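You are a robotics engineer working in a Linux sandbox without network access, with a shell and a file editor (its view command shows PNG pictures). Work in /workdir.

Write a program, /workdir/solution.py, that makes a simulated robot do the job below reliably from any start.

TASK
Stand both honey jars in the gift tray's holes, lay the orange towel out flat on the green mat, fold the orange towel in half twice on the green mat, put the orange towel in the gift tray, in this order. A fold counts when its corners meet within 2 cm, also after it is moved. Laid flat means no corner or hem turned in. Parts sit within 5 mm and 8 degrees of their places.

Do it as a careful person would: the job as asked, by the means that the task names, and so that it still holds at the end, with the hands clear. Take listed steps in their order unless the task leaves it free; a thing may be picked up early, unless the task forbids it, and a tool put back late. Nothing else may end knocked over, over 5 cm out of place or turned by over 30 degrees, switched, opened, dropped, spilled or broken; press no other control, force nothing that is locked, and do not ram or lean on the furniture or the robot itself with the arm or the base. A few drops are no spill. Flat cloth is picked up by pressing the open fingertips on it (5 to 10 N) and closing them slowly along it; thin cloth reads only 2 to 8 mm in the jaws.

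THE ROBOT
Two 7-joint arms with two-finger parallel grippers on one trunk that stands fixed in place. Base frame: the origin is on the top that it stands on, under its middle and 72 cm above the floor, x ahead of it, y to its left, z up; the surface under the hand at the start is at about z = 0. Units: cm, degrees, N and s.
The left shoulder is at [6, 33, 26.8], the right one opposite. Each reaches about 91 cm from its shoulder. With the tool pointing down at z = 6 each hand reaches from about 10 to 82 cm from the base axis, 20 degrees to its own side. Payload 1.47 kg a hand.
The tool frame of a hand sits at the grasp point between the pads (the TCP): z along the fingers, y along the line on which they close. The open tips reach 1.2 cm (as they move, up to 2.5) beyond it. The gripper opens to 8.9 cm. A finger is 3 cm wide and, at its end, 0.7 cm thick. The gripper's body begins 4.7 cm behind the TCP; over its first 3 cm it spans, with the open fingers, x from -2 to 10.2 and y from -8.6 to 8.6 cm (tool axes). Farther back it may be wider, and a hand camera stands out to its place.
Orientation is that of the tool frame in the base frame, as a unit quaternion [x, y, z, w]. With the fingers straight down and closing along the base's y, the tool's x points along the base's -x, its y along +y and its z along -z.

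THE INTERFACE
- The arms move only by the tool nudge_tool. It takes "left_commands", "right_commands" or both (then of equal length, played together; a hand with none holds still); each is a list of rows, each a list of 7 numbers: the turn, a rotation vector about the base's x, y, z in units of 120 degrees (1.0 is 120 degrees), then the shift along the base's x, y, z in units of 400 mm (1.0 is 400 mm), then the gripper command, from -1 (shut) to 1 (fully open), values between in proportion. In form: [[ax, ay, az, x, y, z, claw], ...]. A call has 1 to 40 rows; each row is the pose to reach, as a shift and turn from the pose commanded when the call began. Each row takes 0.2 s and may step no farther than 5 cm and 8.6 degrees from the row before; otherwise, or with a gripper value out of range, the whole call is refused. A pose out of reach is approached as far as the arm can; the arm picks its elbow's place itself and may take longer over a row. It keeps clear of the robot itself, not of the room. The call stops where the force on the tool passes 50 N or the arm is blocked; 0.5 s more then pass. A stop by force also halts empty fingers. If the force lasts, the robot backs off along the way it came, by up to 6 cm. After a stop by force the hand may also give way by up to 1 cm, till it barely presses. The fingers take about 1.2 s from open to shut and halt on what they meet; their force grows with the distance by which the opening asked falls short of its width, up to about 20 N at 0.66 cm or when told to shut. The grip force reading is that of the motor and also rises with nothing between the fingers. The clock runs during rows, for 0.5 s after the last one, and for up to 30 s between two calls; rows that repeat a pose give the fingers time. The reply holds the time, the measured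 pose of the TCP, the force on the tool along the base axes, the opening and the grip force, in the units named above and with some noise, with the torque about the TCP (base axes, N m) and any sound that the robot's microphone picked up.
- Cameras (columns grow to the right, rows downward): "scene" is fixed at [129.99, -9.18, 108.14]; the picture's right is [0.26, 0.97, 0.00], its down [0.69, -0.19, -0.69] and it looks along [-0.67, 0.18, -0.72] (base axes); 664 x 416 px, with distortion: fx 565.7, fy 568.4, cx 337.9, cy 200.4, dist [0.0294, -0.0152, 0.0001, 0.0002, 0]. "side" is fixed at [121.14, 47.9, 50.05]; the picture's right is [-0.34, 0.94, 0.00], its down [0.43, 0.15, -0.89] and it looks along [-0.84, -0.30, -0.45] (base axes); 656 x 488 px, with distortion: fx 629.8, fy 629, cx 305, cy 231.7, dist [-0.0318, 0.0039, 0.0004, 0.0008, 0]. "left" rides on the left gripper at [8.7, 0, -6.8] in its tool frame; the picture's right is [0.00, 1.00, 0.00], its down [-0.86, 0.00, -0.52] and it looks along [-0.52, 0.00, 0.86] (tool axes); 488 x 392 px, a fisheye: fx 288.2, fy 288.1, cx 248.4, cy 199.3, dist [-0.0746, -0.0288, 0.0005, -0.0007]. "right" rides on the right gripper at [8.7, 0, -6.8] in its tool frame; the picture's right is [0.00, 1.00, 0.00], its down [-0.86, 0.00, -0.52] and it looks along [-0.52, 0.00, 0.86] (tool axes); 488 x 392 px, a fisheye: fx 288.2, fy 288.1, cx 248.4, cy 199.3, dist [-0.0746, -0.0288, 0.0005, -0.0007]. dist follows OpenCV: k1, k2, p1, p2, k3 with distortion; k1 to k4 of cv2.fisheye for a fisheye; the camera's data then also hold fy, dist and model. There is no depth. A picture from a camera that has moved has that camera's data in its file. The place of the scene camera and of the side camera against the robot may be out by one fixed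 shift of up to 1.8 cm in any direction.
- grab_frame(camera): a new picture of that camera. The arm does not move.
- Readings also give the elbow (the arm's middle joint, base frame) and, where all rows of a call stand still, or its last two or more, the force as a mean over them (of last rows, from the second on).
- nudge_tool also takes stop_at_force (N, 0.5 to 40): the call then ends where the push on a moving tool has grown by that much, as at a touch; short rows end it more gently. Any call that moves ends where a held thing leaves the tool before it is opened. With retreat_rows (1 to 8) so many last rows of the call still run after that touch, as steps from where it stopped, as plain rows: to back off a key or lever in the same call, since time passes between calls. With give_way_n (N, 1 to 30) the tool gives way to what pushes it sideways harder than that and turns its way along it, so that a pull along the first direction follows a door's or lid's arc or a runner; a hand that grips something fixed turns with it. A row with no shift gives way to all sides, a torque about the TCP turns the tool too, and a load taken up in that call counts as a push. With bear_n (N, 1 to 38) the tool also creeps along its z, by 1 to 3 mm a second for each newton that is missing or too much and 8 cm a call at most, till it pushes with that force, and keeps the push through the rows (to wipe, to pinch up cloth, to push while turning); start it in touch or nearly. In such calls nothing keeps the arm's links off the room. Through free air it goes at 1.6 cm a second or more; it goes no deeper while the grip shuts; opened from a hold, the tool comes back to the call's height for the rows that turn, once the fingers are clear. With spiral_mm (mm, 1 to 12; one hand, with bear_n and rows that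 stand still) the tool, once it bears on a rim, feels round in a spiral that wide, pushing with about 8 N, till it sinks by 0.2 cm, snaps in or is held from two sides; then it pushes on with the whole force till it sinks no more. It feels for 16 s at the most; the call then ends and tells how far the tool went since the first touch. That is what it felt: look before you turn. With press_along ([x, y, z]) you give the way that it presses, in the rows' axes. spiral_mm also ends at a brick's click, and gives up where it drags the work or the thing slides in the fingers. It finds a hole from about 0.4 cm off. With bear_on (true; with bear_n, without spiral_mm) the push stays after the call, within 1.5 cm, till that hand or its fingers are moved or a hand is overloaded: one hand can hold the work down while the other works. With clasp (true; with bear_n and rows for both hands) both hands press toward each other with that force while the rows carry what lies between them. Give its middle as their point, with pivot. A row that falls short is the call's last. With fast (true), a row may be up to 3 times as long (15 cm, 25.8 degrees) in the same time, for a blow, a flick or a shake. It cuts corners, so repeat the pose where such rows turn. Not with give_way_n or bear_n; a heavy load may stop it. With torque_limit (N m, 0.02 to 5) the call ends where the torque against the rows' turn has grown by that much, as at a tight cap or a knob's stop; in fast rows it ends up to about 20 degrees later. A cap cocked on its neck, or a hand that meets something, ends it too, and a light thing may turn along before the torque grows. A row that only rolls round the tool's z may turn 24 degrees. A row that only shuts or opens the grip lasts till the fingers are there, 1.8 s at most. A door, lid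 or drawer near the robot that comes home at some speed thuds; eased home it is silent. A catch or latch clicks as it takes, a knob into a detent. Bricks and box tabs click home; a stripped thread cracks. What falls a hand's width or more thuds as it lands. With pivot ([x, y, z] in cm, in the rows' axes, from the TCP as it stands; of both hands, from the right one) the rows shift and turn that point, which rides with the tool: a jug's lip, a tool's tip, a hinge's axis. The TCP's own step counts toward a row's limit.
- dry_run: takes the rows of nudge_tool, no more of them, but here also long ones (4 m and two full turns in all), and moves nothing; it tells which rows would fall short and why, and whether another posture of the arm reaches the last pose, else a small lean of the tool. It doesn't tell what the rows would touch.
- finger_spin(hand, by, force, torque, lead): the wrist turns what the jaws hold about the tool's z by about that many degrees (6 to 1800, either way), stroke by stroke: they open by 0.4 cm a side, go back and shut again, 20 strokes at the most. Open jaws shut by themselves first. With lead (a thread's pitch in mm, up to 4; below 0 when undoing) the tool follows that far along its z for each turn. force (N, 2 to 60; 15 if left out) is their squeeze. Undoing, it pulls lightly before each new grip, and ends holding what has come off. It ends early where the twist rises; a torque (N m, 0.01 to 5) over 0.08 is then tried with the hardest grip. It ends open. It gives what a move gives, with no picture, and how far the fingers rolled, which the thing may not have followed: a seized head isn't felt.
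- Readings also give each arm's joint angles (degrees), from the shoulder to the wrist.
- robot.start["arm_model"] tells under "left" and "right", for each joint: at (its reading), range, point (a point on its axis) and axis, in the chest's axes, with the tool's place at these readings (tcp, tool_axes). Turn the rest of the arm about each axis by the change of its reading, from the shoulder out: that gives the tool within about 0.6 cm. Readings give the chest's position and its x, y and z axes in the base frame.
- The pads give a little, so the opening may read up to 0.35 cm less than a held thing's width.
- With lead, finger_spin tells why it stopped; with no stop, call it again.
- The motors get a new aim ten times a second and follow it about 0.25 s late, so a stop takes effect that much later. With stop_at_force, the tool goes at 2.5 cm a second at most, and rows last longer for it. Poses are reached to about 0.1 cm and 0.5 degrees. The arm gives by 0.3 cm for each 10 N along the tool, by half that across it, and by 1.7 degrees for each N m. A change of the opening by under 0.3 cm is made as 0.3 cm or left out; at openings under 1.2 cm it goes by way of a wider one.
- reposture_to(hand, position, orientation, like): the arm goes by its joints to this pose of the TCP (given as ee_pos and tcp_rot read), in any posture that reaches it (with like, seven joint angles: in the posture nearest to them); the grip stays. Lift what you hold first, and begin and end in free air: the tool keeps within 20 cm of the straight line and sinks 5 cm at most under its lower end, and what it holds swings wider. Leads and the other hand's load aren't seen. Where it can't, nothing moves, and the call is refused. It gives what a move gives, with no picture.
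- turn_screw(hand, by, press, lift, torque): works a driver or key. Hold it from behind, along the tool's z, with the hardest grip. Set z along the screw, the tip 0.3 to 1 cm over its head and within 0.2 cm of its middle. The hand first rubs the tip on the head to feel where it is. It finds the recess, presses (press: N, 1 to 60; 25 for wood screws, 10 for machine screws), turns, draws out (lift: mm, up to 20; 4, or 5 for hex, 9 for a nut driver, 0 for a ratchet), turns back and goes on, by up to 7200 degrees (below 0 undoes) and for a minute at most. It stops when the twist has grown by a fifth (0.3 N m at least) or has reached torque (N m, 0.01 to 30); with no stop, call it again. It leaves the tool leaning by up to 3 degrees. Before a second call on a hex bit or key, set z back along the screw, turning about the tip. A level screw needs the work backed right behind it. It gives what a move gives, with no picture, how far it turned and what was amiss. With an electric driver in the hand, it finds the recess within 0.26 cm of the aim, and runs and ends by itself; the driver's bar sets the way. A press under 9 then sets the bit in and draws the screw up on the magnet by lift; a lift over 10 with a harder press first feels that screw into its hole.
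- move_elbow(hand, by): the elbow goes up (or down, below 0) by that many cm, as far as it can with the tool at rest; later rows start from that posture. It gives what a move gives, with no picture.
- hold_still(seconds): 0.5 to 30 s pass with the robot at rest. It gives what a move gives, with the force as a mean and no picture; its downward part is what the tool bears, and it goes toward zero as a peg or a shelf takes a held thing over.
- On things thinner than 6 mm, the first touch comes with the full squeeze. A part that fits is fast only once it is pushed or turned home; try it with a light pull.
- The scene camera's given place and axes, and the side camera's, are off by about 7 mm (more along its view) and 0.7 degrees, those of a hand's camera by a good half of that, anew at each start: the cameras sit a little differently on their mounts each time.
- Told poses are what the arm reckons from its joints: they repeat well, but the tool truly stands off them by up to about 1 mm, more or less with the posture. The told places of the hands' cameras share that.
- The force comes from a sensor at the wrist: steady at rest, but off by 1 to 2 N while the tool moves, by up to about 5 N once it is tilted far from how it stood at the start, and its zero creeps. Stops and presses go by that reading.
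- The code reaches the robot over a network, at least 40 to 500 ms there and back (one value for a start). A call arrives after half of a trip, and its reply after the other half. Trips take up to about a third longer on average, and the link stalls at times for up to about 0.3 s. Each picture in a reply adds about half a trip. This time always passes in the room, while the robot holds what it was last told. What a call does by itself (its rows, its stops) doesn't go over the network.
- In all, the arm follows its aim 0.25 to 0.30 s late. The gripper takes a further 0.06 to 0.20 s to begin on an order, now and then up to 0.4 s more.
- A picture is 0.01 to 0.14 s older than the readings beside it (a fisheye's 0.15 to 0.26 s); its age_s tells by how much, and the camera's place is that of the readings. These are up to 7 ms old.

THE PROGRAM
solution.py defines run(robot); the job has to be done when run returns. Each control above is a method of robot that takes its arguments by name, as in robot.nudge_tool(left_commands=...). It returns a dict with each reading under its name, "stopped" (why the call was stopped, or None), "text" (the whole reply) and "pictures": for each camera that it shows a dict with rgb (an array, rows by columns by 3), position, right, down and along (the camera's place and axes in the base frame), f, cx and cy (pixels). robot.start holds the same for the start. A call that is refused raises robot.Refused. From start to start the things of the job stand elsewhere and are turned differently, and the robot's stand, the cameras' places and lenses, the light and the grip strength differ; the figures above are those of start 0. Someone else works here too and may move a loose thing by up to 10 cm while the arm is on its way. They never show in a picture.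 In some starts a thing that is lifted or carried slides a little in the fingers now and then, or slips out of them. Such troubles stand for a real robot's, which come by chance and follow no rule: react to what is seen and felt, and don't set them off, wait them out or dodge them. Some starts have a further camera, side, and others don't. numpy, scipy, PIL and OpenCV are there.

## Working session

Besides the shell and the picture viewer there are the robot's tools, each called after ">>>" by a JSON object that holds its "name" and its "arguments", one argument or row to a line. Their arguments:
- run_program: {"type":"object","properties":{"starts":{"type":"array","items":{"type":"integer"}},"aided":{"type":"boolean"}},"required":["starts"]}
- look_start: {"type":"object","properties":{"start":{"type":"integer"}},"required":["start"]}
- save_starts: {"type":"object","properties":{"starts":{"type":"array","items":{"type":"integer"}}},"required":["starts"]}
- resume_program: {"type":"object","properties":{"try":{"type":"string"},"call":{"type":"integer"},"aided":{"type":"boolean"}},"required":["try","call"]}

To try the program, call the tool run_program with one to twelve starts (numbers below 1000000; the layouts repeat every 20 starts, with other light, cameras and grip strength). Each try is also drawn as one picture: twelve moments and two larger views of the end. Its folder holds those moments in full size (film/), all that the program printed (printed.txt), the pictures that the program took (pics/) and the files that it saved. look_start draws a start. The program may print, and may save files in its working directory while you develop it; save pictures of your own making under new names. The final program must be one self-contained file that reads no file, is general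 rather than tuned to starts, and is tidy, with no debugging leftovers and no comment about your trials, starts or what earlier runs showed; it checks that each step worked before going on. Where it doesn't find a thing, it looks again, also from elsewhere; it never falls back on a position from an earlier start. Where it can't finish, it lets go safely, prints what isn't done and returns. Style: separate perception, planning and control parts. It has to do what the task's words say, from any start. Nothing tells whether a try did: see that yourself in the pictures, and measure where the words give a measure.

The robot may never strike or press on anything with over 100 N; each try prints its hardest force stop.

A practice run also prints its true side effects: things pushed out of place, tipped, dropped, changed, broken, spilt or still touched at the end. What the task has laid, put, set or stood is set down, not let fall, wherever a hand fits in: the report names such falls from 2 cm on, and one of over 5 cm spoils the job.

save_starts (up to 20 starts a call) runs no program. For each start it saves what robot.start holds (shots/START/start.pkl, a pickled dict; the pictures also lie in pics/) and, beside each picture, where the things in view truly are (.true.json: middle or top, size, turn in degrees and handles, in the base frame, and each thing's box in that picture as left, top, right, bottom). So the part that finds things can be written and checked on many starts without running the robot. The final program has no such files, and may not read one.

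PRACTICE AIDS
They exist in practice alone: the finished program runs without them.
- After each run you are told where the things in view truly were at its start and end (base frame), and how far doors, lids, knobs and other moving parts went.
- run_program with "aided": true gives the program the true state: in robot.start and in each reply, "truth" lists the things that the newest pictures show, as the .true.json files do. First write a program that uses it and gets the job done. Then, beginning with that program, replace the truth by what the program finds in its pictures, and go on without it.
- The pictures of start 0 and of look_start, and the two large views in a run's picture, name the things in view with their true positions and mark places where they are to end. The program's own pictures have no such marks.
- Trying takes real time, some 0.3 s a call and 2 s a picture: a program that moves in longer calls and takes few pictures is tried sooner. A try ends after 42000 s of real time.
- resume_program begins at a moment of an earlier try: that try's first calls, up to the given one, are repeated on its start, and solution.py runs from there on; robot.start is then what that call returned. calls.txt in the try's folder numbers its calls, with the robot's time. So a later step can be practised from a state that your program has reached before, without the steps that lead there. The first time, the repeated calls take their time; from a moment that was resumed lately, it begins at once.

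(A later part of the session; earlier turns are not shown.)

View /workdir/dev/m.png

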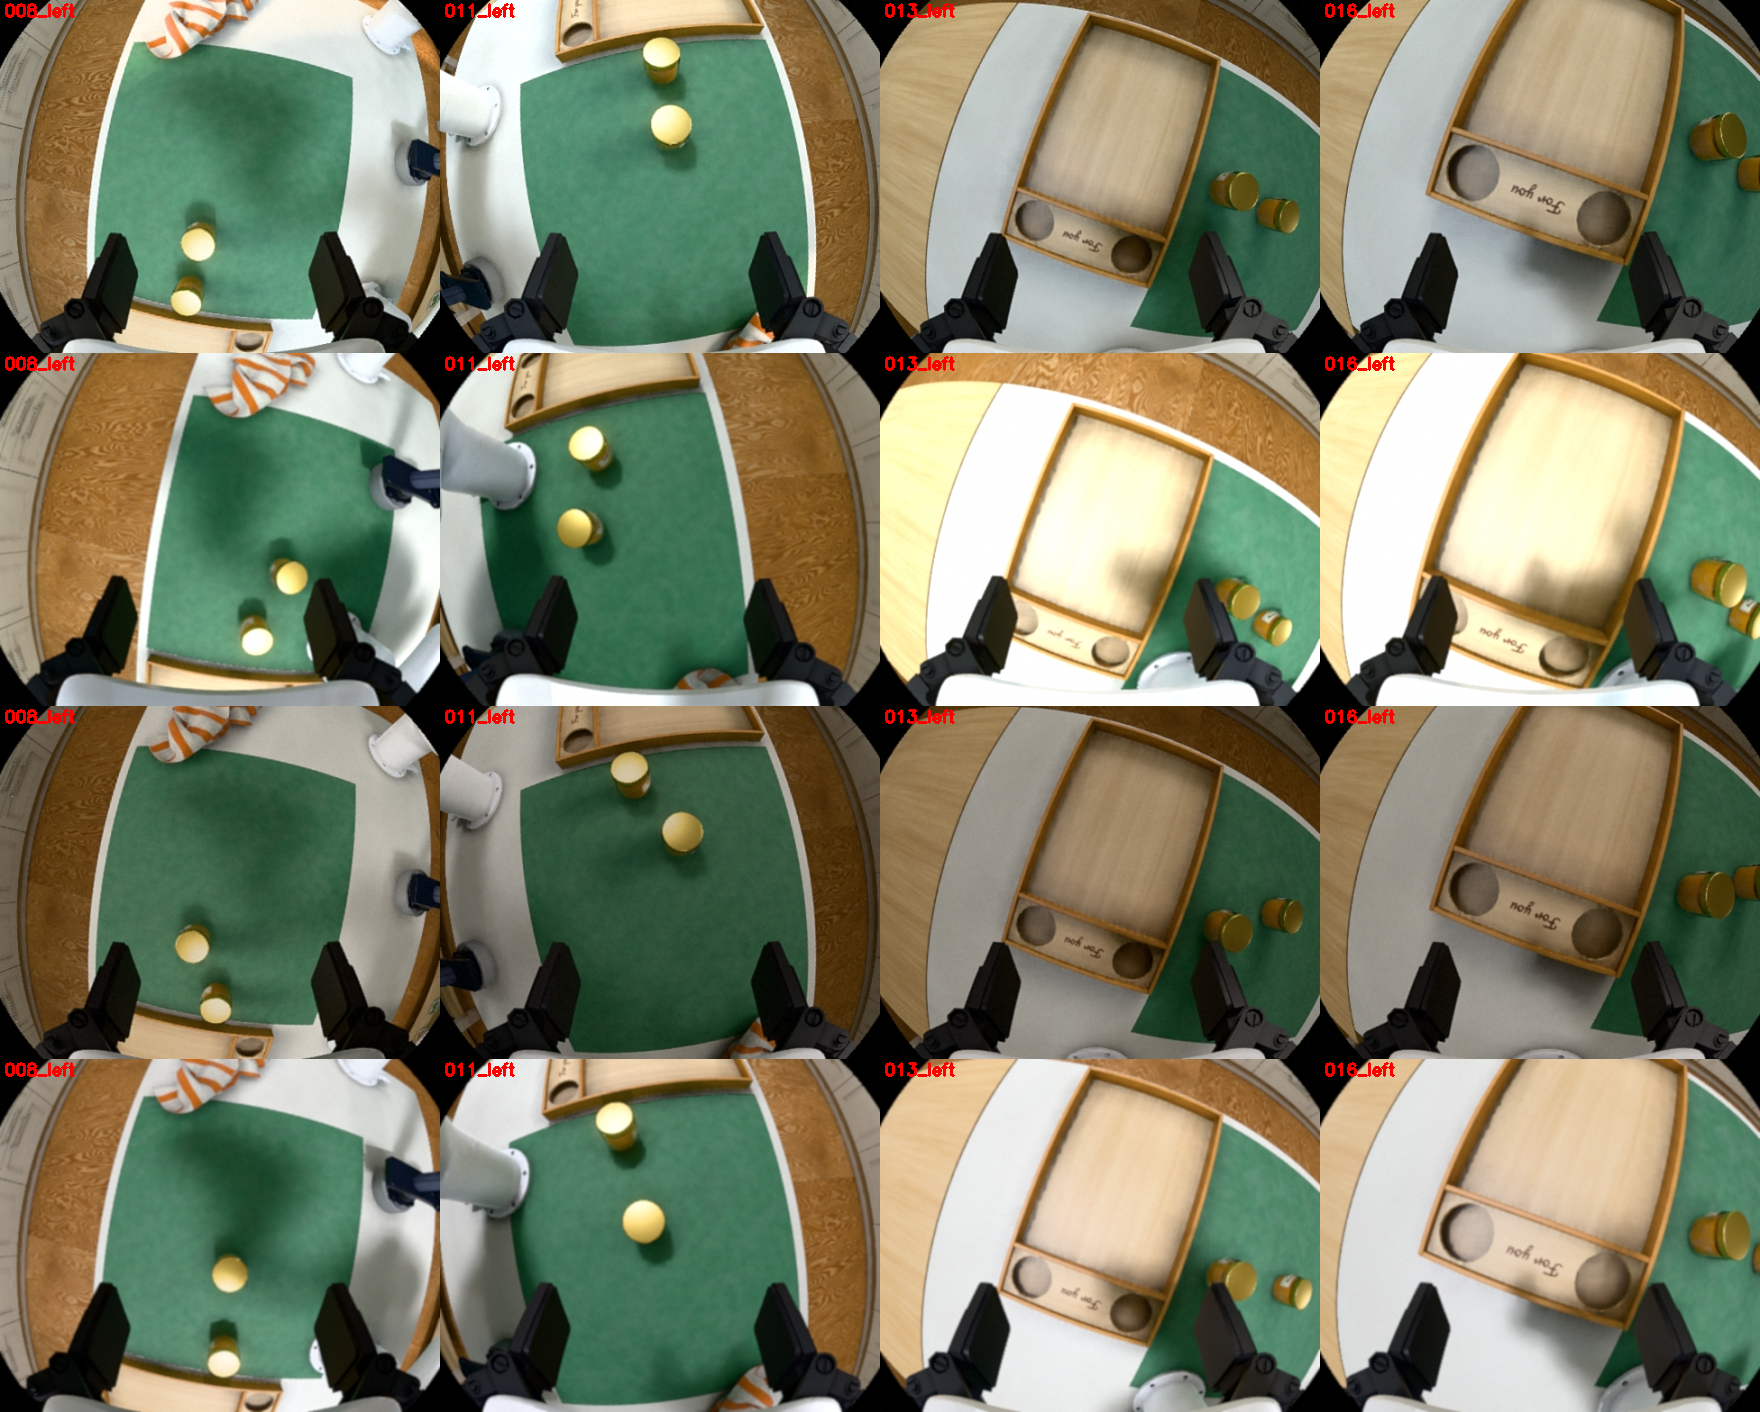

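```bash
cd /workdir && ls && cat src/a_head.py src/d_control.py && cat dev/x1.py
```

```text
dev
pics
runs
shots
solution.py
src
start0
"""Stand the honey jars in the gift tray, spread the towel on the mat, fold it twice and put it in the tray.

Lengths are in cm, angles in degrees, forces in N, all in the robot's base frame.
"""
from dataclasses import dataclass

import cv2
import numpy as np
from scipy.optimize import least_squares
from scipy.spatial.transform import Rotation

cv2.setNumThreads(1)

HANDS = ('left', 'right')
SHOULDER = {'left': np.array([6., 33.]), 'right': np.array([6., -33.])}
FULL_GAP = 8.9


class Setback(Exception):
    """A step did not come out as planned."""


def unit(v):
    return np.asarray(v, float) / max(np.linalg.norm(v), 1e-9)


def heading(angle):
    return np.array([np.cos(np.radians(angle)), np.sin(np.radians(angle))])


def bearing(v):
    return float(np.degrees(np.arctan2(v[1], v[0])))


def normal(v):
    return np.array([-v[1], v[0]])


def nearest_turn(angle, wanted, period=180.):
    """The angle, changed by whole periods, that comes closest to the wanted one."""
    return angle + period * round((wanted - angle) / period)


# ------------------------------------------------------------------ control

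def pose(xy, z, yaw=180., lean=(0., 0.), gap=0.):
    """A hand's pose. At yaw 180 its camera is on the far side; lean is where and how far the fingers point."""
    return np.array([xy[0], xy[1], z, yaw, lean[0], lean[1], gap], float)


def changed(old, xy=None, z=None, yaw=None, lean=None, gap=None, shift=(0., 0., 0.)):
    new = old.copy()
    for part, value in ((slice(0, 2), xy), (2, z), (3, yaw), (slice(4, 6), lean), (6, gap)):
        if value is not None:
            new[part] = value
    new[:3] += shift
    return new


def orientation(p):
    lean = Rotation.from_rotvec([p[5], -p[4], 0], degrees=True)
    return lean * Rotation.from_euler('z', p[3], degrees=True) * Rotation.from_quat([0, 1, 0, 0])


class Arms:
    """Moves the two hands along straight lines between poses and keeps the newest readings."""

    def __init__(self, robot):
        self.robot = robot
        self.readings = dict(robot.start)
        self.aim = {}
        for hand in HANDS:
            self.aim[hand] = pose((0, 0), 0, gap=FULL_GAP)
            self.adopt_measured(hand)

    def at(self, hand):
        return np.array(self.readings[hand + '_ee_pos'], float)

    def turned(self, hand):
        return Rotation.from_quat(self.readings[hand + '_tcp_rot'])

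    def width(self, hand):
        return self.readings[hand + '_grip_width']

    def force(self, hand):
        return np.array(self.readings[hand + '_wrist_force'], float)

    def call(self, control, **arguments):
        reply = getattr(self.robot, control)(**arguments)
        self.readings.update(reply)
        return reply

    def adopt_measured(self, hand):
        fingers = self.turned(hand).apply([0, 0, 1])
        lean = unit(fingers[:2]) * np.degrees(np.arccos(np.clip(-fingers[2], -1, 1)))
        upright = Rotation.from_rotvec([-lean[1], lean[0], 0], degrees=True) * self.turned(hand)
        yaw = nearest_turn(bearing(upright.apply([-1, 0, 0])), self.aim[hand][3], 360.)
        self.aim[hand] = pose(self.at(hand), self.at(hand)[2], yaw, lean, self.aim[hand][6])

    def commands(self, paths):
        rows = {}
        for hand, poses in paths.items():
            back = self.turned(hand).inv()
            rows[hand + '_commands'] = [
                [*((orientation(p) * back).as_rotvec(degrees=True) / 120).tolist(),
                 *((p[:3] - self.at(hand)) / 40).tolist(),
                 float(np.clip(2 * p[6] / FULL_GAP - 1, -1, 1))] for p in poses]
        return rows

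    def interpolate(self, ways, step, turn):
        """Cuts the ways, lists of poses of equal length for each hand, into rows that keep in step."""
        paths = {hand: [] for hand in ways}
        last = {hand: changed(self.aim[hand], xy=self.at(hand)[:2], z=self.at(hand)[2]) for hand in ways}
        for stops in zip(*ways.values()):
            stops = dict(zip(ways, stops))
            count = 1
            for hand, stop in stops.items():
                d = stop - last[hand]
                rolls_only = np.linalg.norm(d[4:6]) < 1 and np.linalg.norm(stop[4:6]) < 1 and turn > 7
                swing = abs(d[3]) / 20 if rolls_only else np.hypot(d[3], 1.15 * np.linalg.norm(d[4:6])) / turn
                count = max(count, int(np.ceil(np.linalg.norm(d[:3]) / step)), int(np.ceil(swing)))
            for hand, stop in stops.items():
                paths[hand] += [last[hand] + (stop - last[hand]) * k / count for k in range(1, count + 1)]
            last = stops
        return paths

    def follow(self, ways, step=4.5, turn=7.5, **options):
        """Moves through the ways and returns why the move was stopped, or None."""
        paths = self.interpolate(ways, step, turn)
        count = len(next(iter(paths.values())))
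        for first in range(0, count, 40):
            part = {hand: poses[first:first + 40] for hand, poses in paths.items()}
            stopped = self.call('nudge_tool', **self.commands(part), **options)['stopped']
            for hand, poses in part.items():
                self.aim[hand] = poses[-1].copy()
            if stopped or any(self.is_off(hand) for hand in part):
                for hand in part:
                    self.adopt_measured(hand)
                return stopped or 'fell short'
        return None

    def is_off(self, hand):
        twist = (orientation(self.aim[hand]) * self.turned(hand).inv()).magnitude()
        return np.linalg.norm(self.aim[hand][:3] - self.at(hand)) > 1.5 or np.degrees(twist) > 3

    def can_follow(self, ways):
        paths = self.interpolate(ways, 60., 60.)
        return 'fall short' not in self.robot.dry_run(**self.commands(paths))['text']

    def reposture(self, hand, goal):
        """Goes to the pose with the elbow straight up and the wrist in the middle of its range."""
        azimuth = bearing(goal[:2] - SHOULDER[hand])
        like = [-azimuth, -15., 0., 110., 0., 75., goal[3] - azimuth - 180.]
        self.call('reposture_to', hand=hand, position=goal[:3].tolist(),
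                  orientation=orientation(goal).as_quat().tolist(), like=like)
        self.aim[hand] = changed(goal, gap=self.aim[hand][6])

    def picture(self, camera):
        return self.call('grab_frame', camera=camera)['pictures'][camera]
import os,time,pickle
LOG=open('log.txt','w')
def log(*a): print(*a,file=LOG,flush=True)
def st(A,tag):
    L=A.readings; log(tag,'t',L['time'],*[f"| {h[0]} {np.round(L[h+'_ee_pos'],1).tolist()} J{np.round(L[h+'_joint angles']).astype(int).tolist()} e{np.round(L[h+'_elbow']).astype(int).tolist()}" for h in HANDS])
def over(xy,z,yaw): 
    return pose(np.array(xy)+heading(yaw)*3.95,z-10.3,yaw,-31*heading(yaw),FULL_GAP)
def run(robot):
    A=Arms(robot); T=robot.start['truth']; T=T['things'] if isinstance(T,dict) else T
    m=np.array([t for t in T if 'mat' in t['name']][0]['top'][:2]); log('mat',m)
    def go(tag,**w):
        try: r=A.follow({h:[p,p,p] for h,p in w.items()})
        except robot.Refused as e: r='REFUSED '+str(e)[:150]
        st(A,tag+' '+str(r))
    for h,g in (('right',pose((35,-30),30)),('left',pose((38,22),32))):
        try: A.reposture(h,g)
        except robot.Refused as e: log('REFUSED',e)
        st(A,'rep '+h)
    go('v0',left=over((40,12),48,180)); A.picture('left')
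    c=np.array([max(m[0],32),m[1]])
    go('v1',left=over(c,44,100)); A.picture('left')
    go('v2',left=over(c+[0,3],38,260)); A.picture('left')
    go('tray',left=over((max(m[0]-2,26),m[1]+37.5),36,200)); A.picture('left')
    go('tray2',left=over((max(m[0]-9,22),m[1]+37.5),27,200)); A.picture('left')
    go('park',left=pose((33,45),28)); 
    go('r0',right=over(c+[0,-8],44,200)); A.picture('right')
    go('r1',right=over(m+[9,-30],36,180)); A.picture('right')
    def can(tag,**w):
        r=robot.dry_run(**A.commands(A.interpolate({h:(p if isinstance(p,list) else [p]) for h,p in w.items()},60,60)))['text']
        log('  dry',tag,'OK' if 'fall short' not in r else r[:330].replace('\n',' '))
    xn=max(m[0]-15.75,12.5)+1.2; y=m[1]-2
    go('f1',left=pose((xn,y),14,180,gap=4),right=pose((xn+29,y),14,180,gap=4))
    can('down',left=pose((xn,y),2.7,180),right=pose((xn+29,y),2.7,180))
    go('f1up',left=pose((xn,y),26,180),right=pose((xn+29,y),26,180))
    x0=max(m[0]-12,22); y0=m[1]-8
    for a in (30,60,90):
        cc=np.array([xn+14.5,y])*(1-a/90)+np.array([x0,y0])*a/90; d=heading(-a)*14.5
        go('rot%d'%a,left=pose(cc-d,26,180-a),right=pose(cc+d,26,180-a))
    go('lay',left=pose((x0+21,y0+14.5),14,90,(-30,0)),right=pose((x0+21,y0-14.5),14,90,(-30,0)))
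    can('down',left=pose((x0+21,y0+14.5),3,90,(-30,0)),right=pose((x0+21,y0-14.5),3,90,(-30,0)))
    go('f2a',left=pose((x0+1.3,y0+12),16,180),right=pose((x0+20,y0-12),16,180))
    go('f2',left=pose((x0+1.3,y0),14,180,gap=7.8),right=pose((x0+20,y0),14,180,gap=7.8))
    can('down',left=pose((x0+1.3,y0),2.7,180),right=pose((x0+20,y0),2.7,180))
    for dy,l in ((8,30),(-8,-30),(14,30)):
        can('lay2 %d'%dy,left=pose((x0+1.3,y0+dy),3,180,(0,-l)),right=pose((x0+20,y0+dy),3,180,(0,-l)))
    go('wide',left=pose((30,m[1]+20),34,180),right=pose((30,m[1]-20),34,180))
    for x,l in ((25,0),(21,-20),(18,-35),(16,-45)):
        can('near %d'%x,left=pose((x,30),3,180,(l,0)),right=pose((x,-9),3,180,(l,0)))
    can('far',left=pose((m[0]+20,m[1]+20),34,180),right=pose((m[0]+20,m[1]-20),34,180))
    for xy,z,l in (((35,10),57,0),((40,15),57,30),((40,15),58,45),((45,10),50,0),((45,10),58,50)):
        can('high %s %d %d'%(xy,z,l),left=pose(xy,z,180,l*unit(np.array(xy)-SHOULDER['left'])),right=pose((30,-30),30))
```

```bash
cd /workdir && ls dev runs && cat dev/base0.py && cat dev/cam.py dev/mont.py dev/last.sh
```

```text
dev:
all0.png
all1.png
base0.py
cam.py
e1.py
e10.py
e11.py
e12.py
e13.py
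e14.py
e15.py
e16.py
e17.py
e2.py
e3.py
e4.py
e5.py
e6.py
e7.py
e8.py
e9.py
last.sh
m.png
mont.py
x1.py

runs:
002_start0
003_start0
004_start0
005_start0
006_start0
007_start0
008_start0
009_start0
010_start0
011_start0
012_start0
013_start0
014_start0
015_start0
016_start0
017_start0
018_start0
019_start0
020_start0
021_start0
022_start0
023_start0
024_start0
025_start0
026_start0
027_start0
027_start1
027_start2
027_start3
028_start0
028_start1
028_start11
028_start12
028_start14
028_start16
028_start17
028_start19
028_start2
028_start7
028_start8
028_start9
import time, pickle, os
import numpy as np, cv2
from scipy.spatial.transform import Rotation as Rot, Slerp
DOWN = Rot.from_quat([0,1,0,0])
def tool(yaw=0., tilt=0., roll=0.):
    # yaw about base z; tilt>0: fingers lean toward the hand's forward side
    return Rot.from_euler('z',yaw,degrees=True)*Rot.from_euler('y',-tilt,degrees=True)*Rot.from_euler('x',roll,degrees=True)*DOWN
class Bot:
    def __init__(s, robot):
        s.r=robot; s.last=dict(robot.start); s.n=0
        s.open={h:float(robot.start[h+'_grip_width']) for h in ('left','right')}
        for h in s.open:
            if s.open[h]<1.5: s.open[h]=0.
    def pos(s,h): return np.array(s.last[h+'_ee_pos'],float)
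    def rot(s,h): return Rot.from_quat(s.last[h+'_tcp_rot'])
    def take(s,r):
        s.last.update(r); return r
    def rows(s,h,poses):
        p0,r0=s.pos(h),s.rot(h)
        return [[*map(float,(r*r0.inv()).as_rotvec(degrees=True)/120),*map(float,(np.array(p)-p0)/40),float(np.clip(w/8.9*2-1,-1,1))] for p,r,w in poses]
    def play(s,paths,**kw):
        n=max(len(v) for v in paths.values())
        for i in range(0,n,40):
            a={h+'_commands':s.rows(h,(v+[v[-1]]*n)[i:min(n,i+40)]) for h,v in paths.items()}
            r=s.take(s.r.nudge_tool(**a,**kw))
            for h,v in paths.items(): s.open[h]=(v+[v[-1]]*n)[min(n,i+40)-1][2]
            if r['stopped']: print('STOP',r['stopped']); break
        return r
    def move(s,goals,step=4.,turn=7.5,n=1,**kw):
        G={}
        for h,g in goals.items():
            g=list(g)+[None]*3
            p=s.pos(h) if g[0] is None else np.array(g[0],float)
            r=s.rot(h) if g[1] is None else g[1]
            w=s.open[h] if g[2] is None else g[2]
            G[h]=(p,r,w)
            n=max(n,int(np.ceil(np.linalg.norm(p-s.pos(h))/step)),int(np.ceil(np.degrees((r*s.rot(h).inv()).magnitude())/turn)))
        paths={}
        for h,(p,r,w) in G.items():
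            p0,r0,w0=s.pos(h),s.rot(h),s.open[h]; rv=(r*r0.inv()).as_rotvec()
            paths[h]=[(p0+(p-p0)*t,Rot.from_rotvec(rv*t)*r0,w0+(w-w0)*t) for t in np.arange(1,n+1)/n]
        return s.play(paths,**kw)
    def shot(s,c):
        return s.take(s.r.grab_frame(camera=c))['pictures'][c]
    def towel(s,cam='scene'):
        s.shot(cam)
        return [t for t in s.things() if 'towel' in t['name']][0]
    def things(s):
        t=s.last['truth']
        return t['things'] if isinstance(t,dict) else t
    def st(s,tag=''):
        L=s.last
        print(tag,'t',L['time'],*[f"| {h[0]} {L[h+'_ee_pos']} F{L[h+'_wrist_force']} w{L[h+'_grip_width']} g{L[h+'_grip_force']}" for h in ('left','right')])
    def corners(s,tag='',cam='scene'):
        t=s.towel(cam); c=np.array(t['own_corners'])
        print(tag,'corners',c.tolist(),'open',t['lies_open'],'top',t['top_z'],'d',[round(float(np.linalg.norm(c[i]-c[(i+1)%4])),1) for i in range(4)])
        return c
    def pinch(s,goals,w=3.0,F=6,above=6):
        """goals: hand -> (xy, rot)"""
        s.move({h:([*g[0],above],g[1],w) for h,g in goals.items()})
        s.move({h:([*g[0],3.3],g[1],w) for h,g in goals.items()},step=2)
        for h,g in goals.items():
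            s.move({h:([*g[0],1.5],g[1],w)},stop_at_force=2,step=.5)
        s.st('touch')
        s.move({h:(None,None,0) for h in goals},n=7,bear_n=F)
        s.st('pinched')
    def pinch2(s,goals,w=2.5,F=6):
        """goals: hand -> (xy, rot); both hands at once"""
        s.move({h:([*g[0],7],g[1],w) for h,g in goals.items()})
        s.move({h:([*g[0],2.9],g[1],w) for h,g in goals.items()},step=2)
        s.move({h:(None,None,w) for h in goals},n=2,bear_n=F); s.st('touch')
        s.move({h:(None,None,0) for h in goals},n=6,bear_n=F); s.st('pinched')
    def look(s,tag='',at=(42,10)):
        s.move({'left':([*at,36],tool(0,-31),8.9),'right':([35,-30,25],tool(0),4)}); s.shot('left')
        return s.corners(tag,'left') if 0 else s.truth(tag)
    def truth(s,tag=''):
        t=[t for t in s.things() if 'towel' in t['name']][0]; c=np.array(t['own_corners'])
        print(tag,'corners',c.tolist(),'open',t['lies_open'],'top',t['top_z'],'d',[round(float(np.linalg.norm(c[i]-c[(i+1)%4])),1) for i in range(4)])
        return c
def unit(v): return v/np.linalg.norm(v)
def yaw_of(v):
    a=np.degrees(np.arctan2(v[1],v[0]))-90
    return (a+90)%180-90
def pinch3(b,goals,w=3.5,F=6,z=2.9):
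    """goals: hand -> (xy, rot, shift while closing)"""
    b.move({h:([*g[0],z+4],g[1],w) for h,g in goals.items()})
    b.move({h:([*g[0],z],g[1],w) for h,g in goals.items()},step=2)
    t0=b.last['time']
    ws=[w]+list(np.linspace(w,.9,6)[1:])+[0,0]
    P={h:b.pos(h) for h in goals}
    b.play({h:[(P[h]+np.r_[np.array(g[2])*(1-x/w),0],g[1],x) for x in ws] for h,g in goals.items()},bear_n=F); b.st('pinched %.1f'%(b.last['time']-t0))
def release(b,hands,w=3.5,up=8):
    b.move({h:(None,None,w) for h in hands},n=3)
    b.move({h:(b.pos(h)+[0,0,up],None,w) for h in hands})
def pinch4(b,goals,w=3.5,F=6,z=2.9,**kw):
    b.move({h:([*g[0],z+4],g[1],w) for h,g in goals.items()})
    b.move({h:([*g[0],z],g[1],w) for h,g in goals.items()},step=2)
    t0=b.last['time']
    ws=[w]+list(np.arange(w-.5,1.4,-.5))+[0,0]
    P={h:b.pos(h) for h in goals}
    b.play({h:[(P[h]+np.r_[np.array(g[2])*(1-x/w),0],g[1],x) for x in ws] for h,g in goals.items()},bear_n=F,**kw); b.st('pinched %.1f'%(b.last['time']-t0))
def arc(b,hands,v,L,rots=None,hf=.75,zend=1.0,n=20):
    paths={}
    for h in hands:
        r0=b.rot(h); r1=rots[h] if rots else r0; rv=(r1*r0.inv()).as_rotvec()
        tip=b.pos(h)+r0.apply([0,0,2.3]); paths[h]=[]
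        for t in np.linspace(0,1,n+1)[1:]:
            s=L*(1-np.cos(np.pi*t))/2; z=np.sin(np.pi*t)*L/2*hf+zend*t; r=Rot.from_rotvec(rv*t)*r0
            paths[h].append((tip+np.r_[v*s,z]-r.apply([0,0,2.3]),r,0))
    b.play(paths)
def pinch5(b,goals,F=6,z=2.9,**kw):
    """goals: hand -> (xy, rot, shift, w)"""
    b.move({h:([*g[0],z+4],g[1],g[3]) for h,g in goals.items()})
    b.move({h:([*g[0],z],g[1],g[3]) for h,g in goals.items()},step=2)
    t0=b.last['time']
    P={h:b.pos(h) for h in goals}
    b.play({h:[(P[h]+np.r_[np.array(g[2])*t,0],g[1],g[3]+(1.4-g[3])*t) for t in np.linspace(0,1,5)] for h,g in goals.items()},bear_n=F,**kw)
    b.move({h:(None,None,0) for h in goals}); b.st('pinched %.1f'%(b.last['time']-t0))
def pinch6(b,goals,z=2.5,mode=0,rate=.5):
    """position-controlled. goals: hand -> (xy, rot, shift, w)"""
    b.move({h:([*g[0],z+4],g[1],g[3]) for h,g in goals.items()})
    b.play({h:[([*g[0],zz],g[1],g[3]) for zz in (z+2,z+.8,z+.3,z,z,z)] for h,g in goals.items()}); b.st(' pressed')
    t0=b.last['time']
    P={h:b.pos(h) for h in goals}
    n=int(max(g[3] for g in goals.values())/rate)
    b.play({h:[(P[h]+np.r_[np.array(g[2])*t,0],g[1],g[3]*(1-t)) for t in list(np.linspace(0,1,n+1)[1:])+[1]] for h,g in goals.items()})
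    b.st('pinched %.1f'%(b.last['time']-t0))
    if mode==1:
        b.move({h:(None,None,1.0) for h in goals}); b.st(' re1'); b.move({h:(None,None,0) for h in goals}); b.st(' re2')
def scoop(b,h,edge,inward,w=4,depth=2.8,roll=0,F=8,yaw=None,share=.5,n=4):
    """inner finger 'depth' inside the edge; roll lowers the outer finger; share: part of the closing made by the outer finger"""
    inward=unit(np.array(inward,float)); y=yaw_of(inward) if yaw is None else yaw
    ax=np.cross([0,0,-1.],np.r_[inward,0])
    R=Rot.from_rotvec(ax*np.radians(roll))*tool(y)
    tip=np.r_[np.array(edge)+inward*(depth-w/2),0]; p=tip-R.apply([0,0,2.5])
    lift=.45+w/2*np.sin(np.radians(roll))
    b.move({h:(p+[0,0,4],R,w)}); b.move({h:(p+[0,0,lift],R,w)},step=2)
    t0=b.last['time']; P=b.pos(h)
    ws=list(np.linspace(w,1.2,n))+[0]
    b.play({h:[(P+np.r_[inward*(share-.5)*(w-x),0],R,x) for x in ws]},bear_n=F)
    b.move({h:(None,None,0)})
    L=b.last; print('   scoop %.1fs'%(L['time']-t0),L[h+'_ee_pos'],L[h+'_wrist_force'],L[h+'_grip_width'],L[h+'_grip_force'])
def tipz(w): return float(np.interp(w,[0,4,5,6,7,8,8.9],[2.5,2.5,2.4,2.25,2.0,1.65,1.2]))
def spin_to(b,h,yaw0,yaw1):
    n=int(np.ceil(abs(yaw1-yaw0)/20)); P=b.pos(h)
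    b.play({h:[(P,tool(y),b.open[h]) for y in np.linspace(yaw0,yaw1,n+1)[1:]]})
def wide2(b,goals,F=5,n=8):
    """hand -> (xy,yaw,w)"""
    b.move({h:([*g[0],tipz(g[2])+4.5],tool(g[1]),g[2]) for h,g in goals.items()}); b.move({h:([*g[0],tipz(g[2])+.5],tool(g[1]),g[2]) for h,g in goals.items()},step=2)
    t0=b.last['time']; P={h:b.pos(h) for h in goals}
    b.play({h:[(P[h],tool(g[1]),x) for x in [g[2]]+list(np.linspace(g[2],1.3,n+1)[1:])] for h,g in goals.items()},bear_n=F)
    b.move({h:(None,None,0) for h in goals}); b.st(' shut %.1f'%(b.last['time']-t0))
def Ry(a): return Rot.from_euler('y',a,degrees=True)
def Rx(a): return Rot.from_euler('x',a,degrees=True)
def cs(b): return np.array([t for t in b.things() if 'towel' in t['name']][0]['own_corners'])
def wide3(b,goals,F=5,W=7,w1=3,rise=.4,n=4):
    """hand -> (xy,yaw)"""
    b.move({h:([*g[0],tipz(W)+4.5],tool(g[1]),W) for h,g in goals.items()}); b.move({h:([*g[0],tipz(W)+.4],tool(g[1]),W) for h,g in goals.items()},step=2)
    t0=b.last['time']; P={h:b.pos(h) for h in goals}
    b.play({h:[(P[h],tool(g[1]),x) for x in [W]+list(np.linspace(W,w1,n+1)[1:])] for h,g in goals.items()},bear_n=F); b.st(' gathered')
    b.play({h:[([*g[0],b.pos(h)[2]+rise],tool(g[1]),0)]*2 for h,g in goals.items()}); b.st(' shut %.1f'%(b.last['time']-t0))
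def gather(b,goals,F=5,w1=2,rise=.3,n=4):
    """hand -> (xy,yaw,W)"""
    b.move({h:([*g[0],tipz(g[2])+4.5],tool(g[1]),g[2]) for h,g in goals.items()}); b.move({h:([*g[0],tipz(g[2])+.4],tool(g[1]),g[2]) for h,g in goals.items()},step=2)
    t0=b.last['time']; P={h:b.pos(h) for h in goals}
    b.play({h:[(P[h],tool(g[1]),x) for x in [g[2]]+list(np.linspace(g[2],w1,n+1)[1:])] for h,g in goals.items()},bear_n=F)
    b.play({h:[([*g[0],b.pos(h)[2]+rise],tool(g[1]),0)]*2 for h,g in goals.items()}); b.st(' shut %.1f'%(b.last['time']-t0))
import json,cv2,numpy as np
def load(path):
    d=json.load(open(path[:-4]+'.json'))
    for k in ('position','right','down','along','dist'): d[k]=np.array(d[k],float)
    d['rgb']=cv2.imread(path)[:,:,::-1].copy()
    return d
def project(p,P):
    P=np.asarray(P,float); d=P-p['position']
    x,y,z=d@p['right'],d@p['down'],d@p['along']; k=p['dist']
    if p['model']=='fisheye':
        r=np.hypot(x,y)+1e-9; t=np.arctan2(r,z); t2=t*t
        s=t*(1+t2*(k[0]+t2*(k[1]+t2*(k[2]+t2*k[3]))))/r; u,v=x*s,y*s
        bad=t>1.15
    else:
        bad=z<1; z=np.maximum(z,1); x,y=x/z,y/z; r2=x*x+y*y; s=1+r2*(k[0]+r2*(k[1]+r2*k[4]))
        u=x*s+2*k[2]*x*y+k[3]*(r2+2*x*x); v=y*s+k[2]*(r2+2*y*y)+2*k[3]*x*y; bad=bad|(r2>1.2)
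    uv=np.stack([p['cx']+p['f']*u,p['cy']+p['fy']*v],-1); uv[bad]=-1e4
    return uv
def top(p,x0,x1,y0,y1,z=0,res=.1):
    X,Y=np.meshgrid(np.arange(x0,x1,res),np.arange(y0,y1,res),indexing='ij')
    uv=project(p,np.stack([X,Y,X*0+z],-1)).astype(np.float32)
    return cv2.remap(p['rgb'],uv[...,0],uv[...,1],cv2.INTER_CUBIC)
import sys,cv2,numpy as np,glob,os
def mont(files,out,cols=3,w=640,label=True):
    ims=[]
    for f in files:
        im=cv2.imread(f) if isinstance(f,str) else f
        im=cv2.resize(im,(w,int(im.shape[0]*w/im.shape[1])),interpolation=cv2.INTER_CUBIC if w>im.shape[1] else cv2.INTER_AREA)
        if label and isinstance(f,str): cv2.putText(im,os.path.basename(f)[:-4],(4,16),0,.55,(0,0,255),2)
        ims.append(im)
    rows=[]
    for i in range(0,len(ims),cols):
        r=ims[i:i+cols]; H=max(x.shape[0] for x in r)
        r=[cv2.copyMakeBorder(x,0,H-x.shape[0],0,0,0) for x in r]
        r+= [np.zeros((H,w,3),np.uint8)]*(cols-len(r))
        rows.append(np.hstack(r))
    cv2.imwrite(out,np.vstack(rows))
if __name__=='__main__':
    mont(sys.argv[4:],sys.argv[1],int(sys.argv[2]),int(sys.argv[3]))
#!/bin/bash
# usage: last.sh cols width n
cd /workdir; date; P=$(ls -d runs/* | tail -1); echo $P; tail -1 $P/calls.txt; python3 dev/mont.py dev/m.png $1 $2 $(ls $P/pics/*png | grep -v /000_ | tail -$3)
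```

```bash
cd /workdir && ls runs/028_start0/pics && cat runs/028_start0/pics/*001*.json | head -40; ls shots/0 shots/0/pics; cat shots/0/pics/*scene*.true.json | head -120; python3 dev/mont.py dev/m.png 4 488 $(ls runs/028_start0/pics/*png | grep -v /000_) runs/028_start0/pics/000_scene.png
```

```text
000_left.json
000_left.png
000_right.json
000_right.png
000_scene.json
000_scene.png
000_side.json
000_side.png
005_left.json
005_left.png
008_left.json
008_left.png
011_left.json
011_left.png
013_left.json
013_left.png
016_left.json
016_left.png
020_right.json
020_right.png
022_right.json
022_right.png
shots/0:
pics
start.pkl

shots/0/pics:
000_left.json
000_left.png
000_left.true.json
000_right.json
000_right.png
000_right.true.json
000_scene.json
000_scene.png
000_scene.true.json
000_side.json
000_side.png
000_side.true.json
{"time_s": 0.0, "things": [{"name": "little honey jar", "centre": [42.1, 20.3, 3.8], "size": [5.2, 5.2, 7.6], "yaw": 66.0, "tilt": 0, "foot_top_z": [0.0, 7.6], "box": [346, 208, 368, 243]}, {"name": "little honey jar", "centre": [42.7, 30.6, 3.8], "size": [5.2, 5.2, 7.6], "yaw": 115.0, "tilt": 0, "foot_top_z": [0.0, 7.6], "box": [386, 202, 408, 236]}, {"name": "orange towel", "centre": [49.5, -22.0, 2.1], "corners": [[42.9, -31.1, 3.9], [61.4, -16.7, 0.7], [53.9, -10.2, 2.0], [38.7, -31.2, 0.6]], "top_z": 5.6, "own_corners": [[38.7, -31.2, 0.6], [40.2, -22.8, 0.1], [61.4, -16.7, 0.7], [45.2, -26.2, 5.6]], "lies_open": 0.2, "box": [141, 263, 242, 335]}, {"name": "green mat", "top": [40.0, 10.5, 0.0], "size": [51.0, 46.0], "yaw": 90.0}, {"name": "gift tray", "top": [47.5, 48.0, 0.5], "size": [20.4, 27.5], "yaw": 90.0}, {"name": "gift tray", "centre": [44.0, 48.0, 1.8], "size": [22.0, 36.0, 3.6], "yaw": 90.0, "tilt": 0, "foot_top_z": [0.0, 3.6], "box":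 [397, 157, 538, 284]}]}cat: 'runs/028_start0/pics/*001*.json': No such file or directory
```

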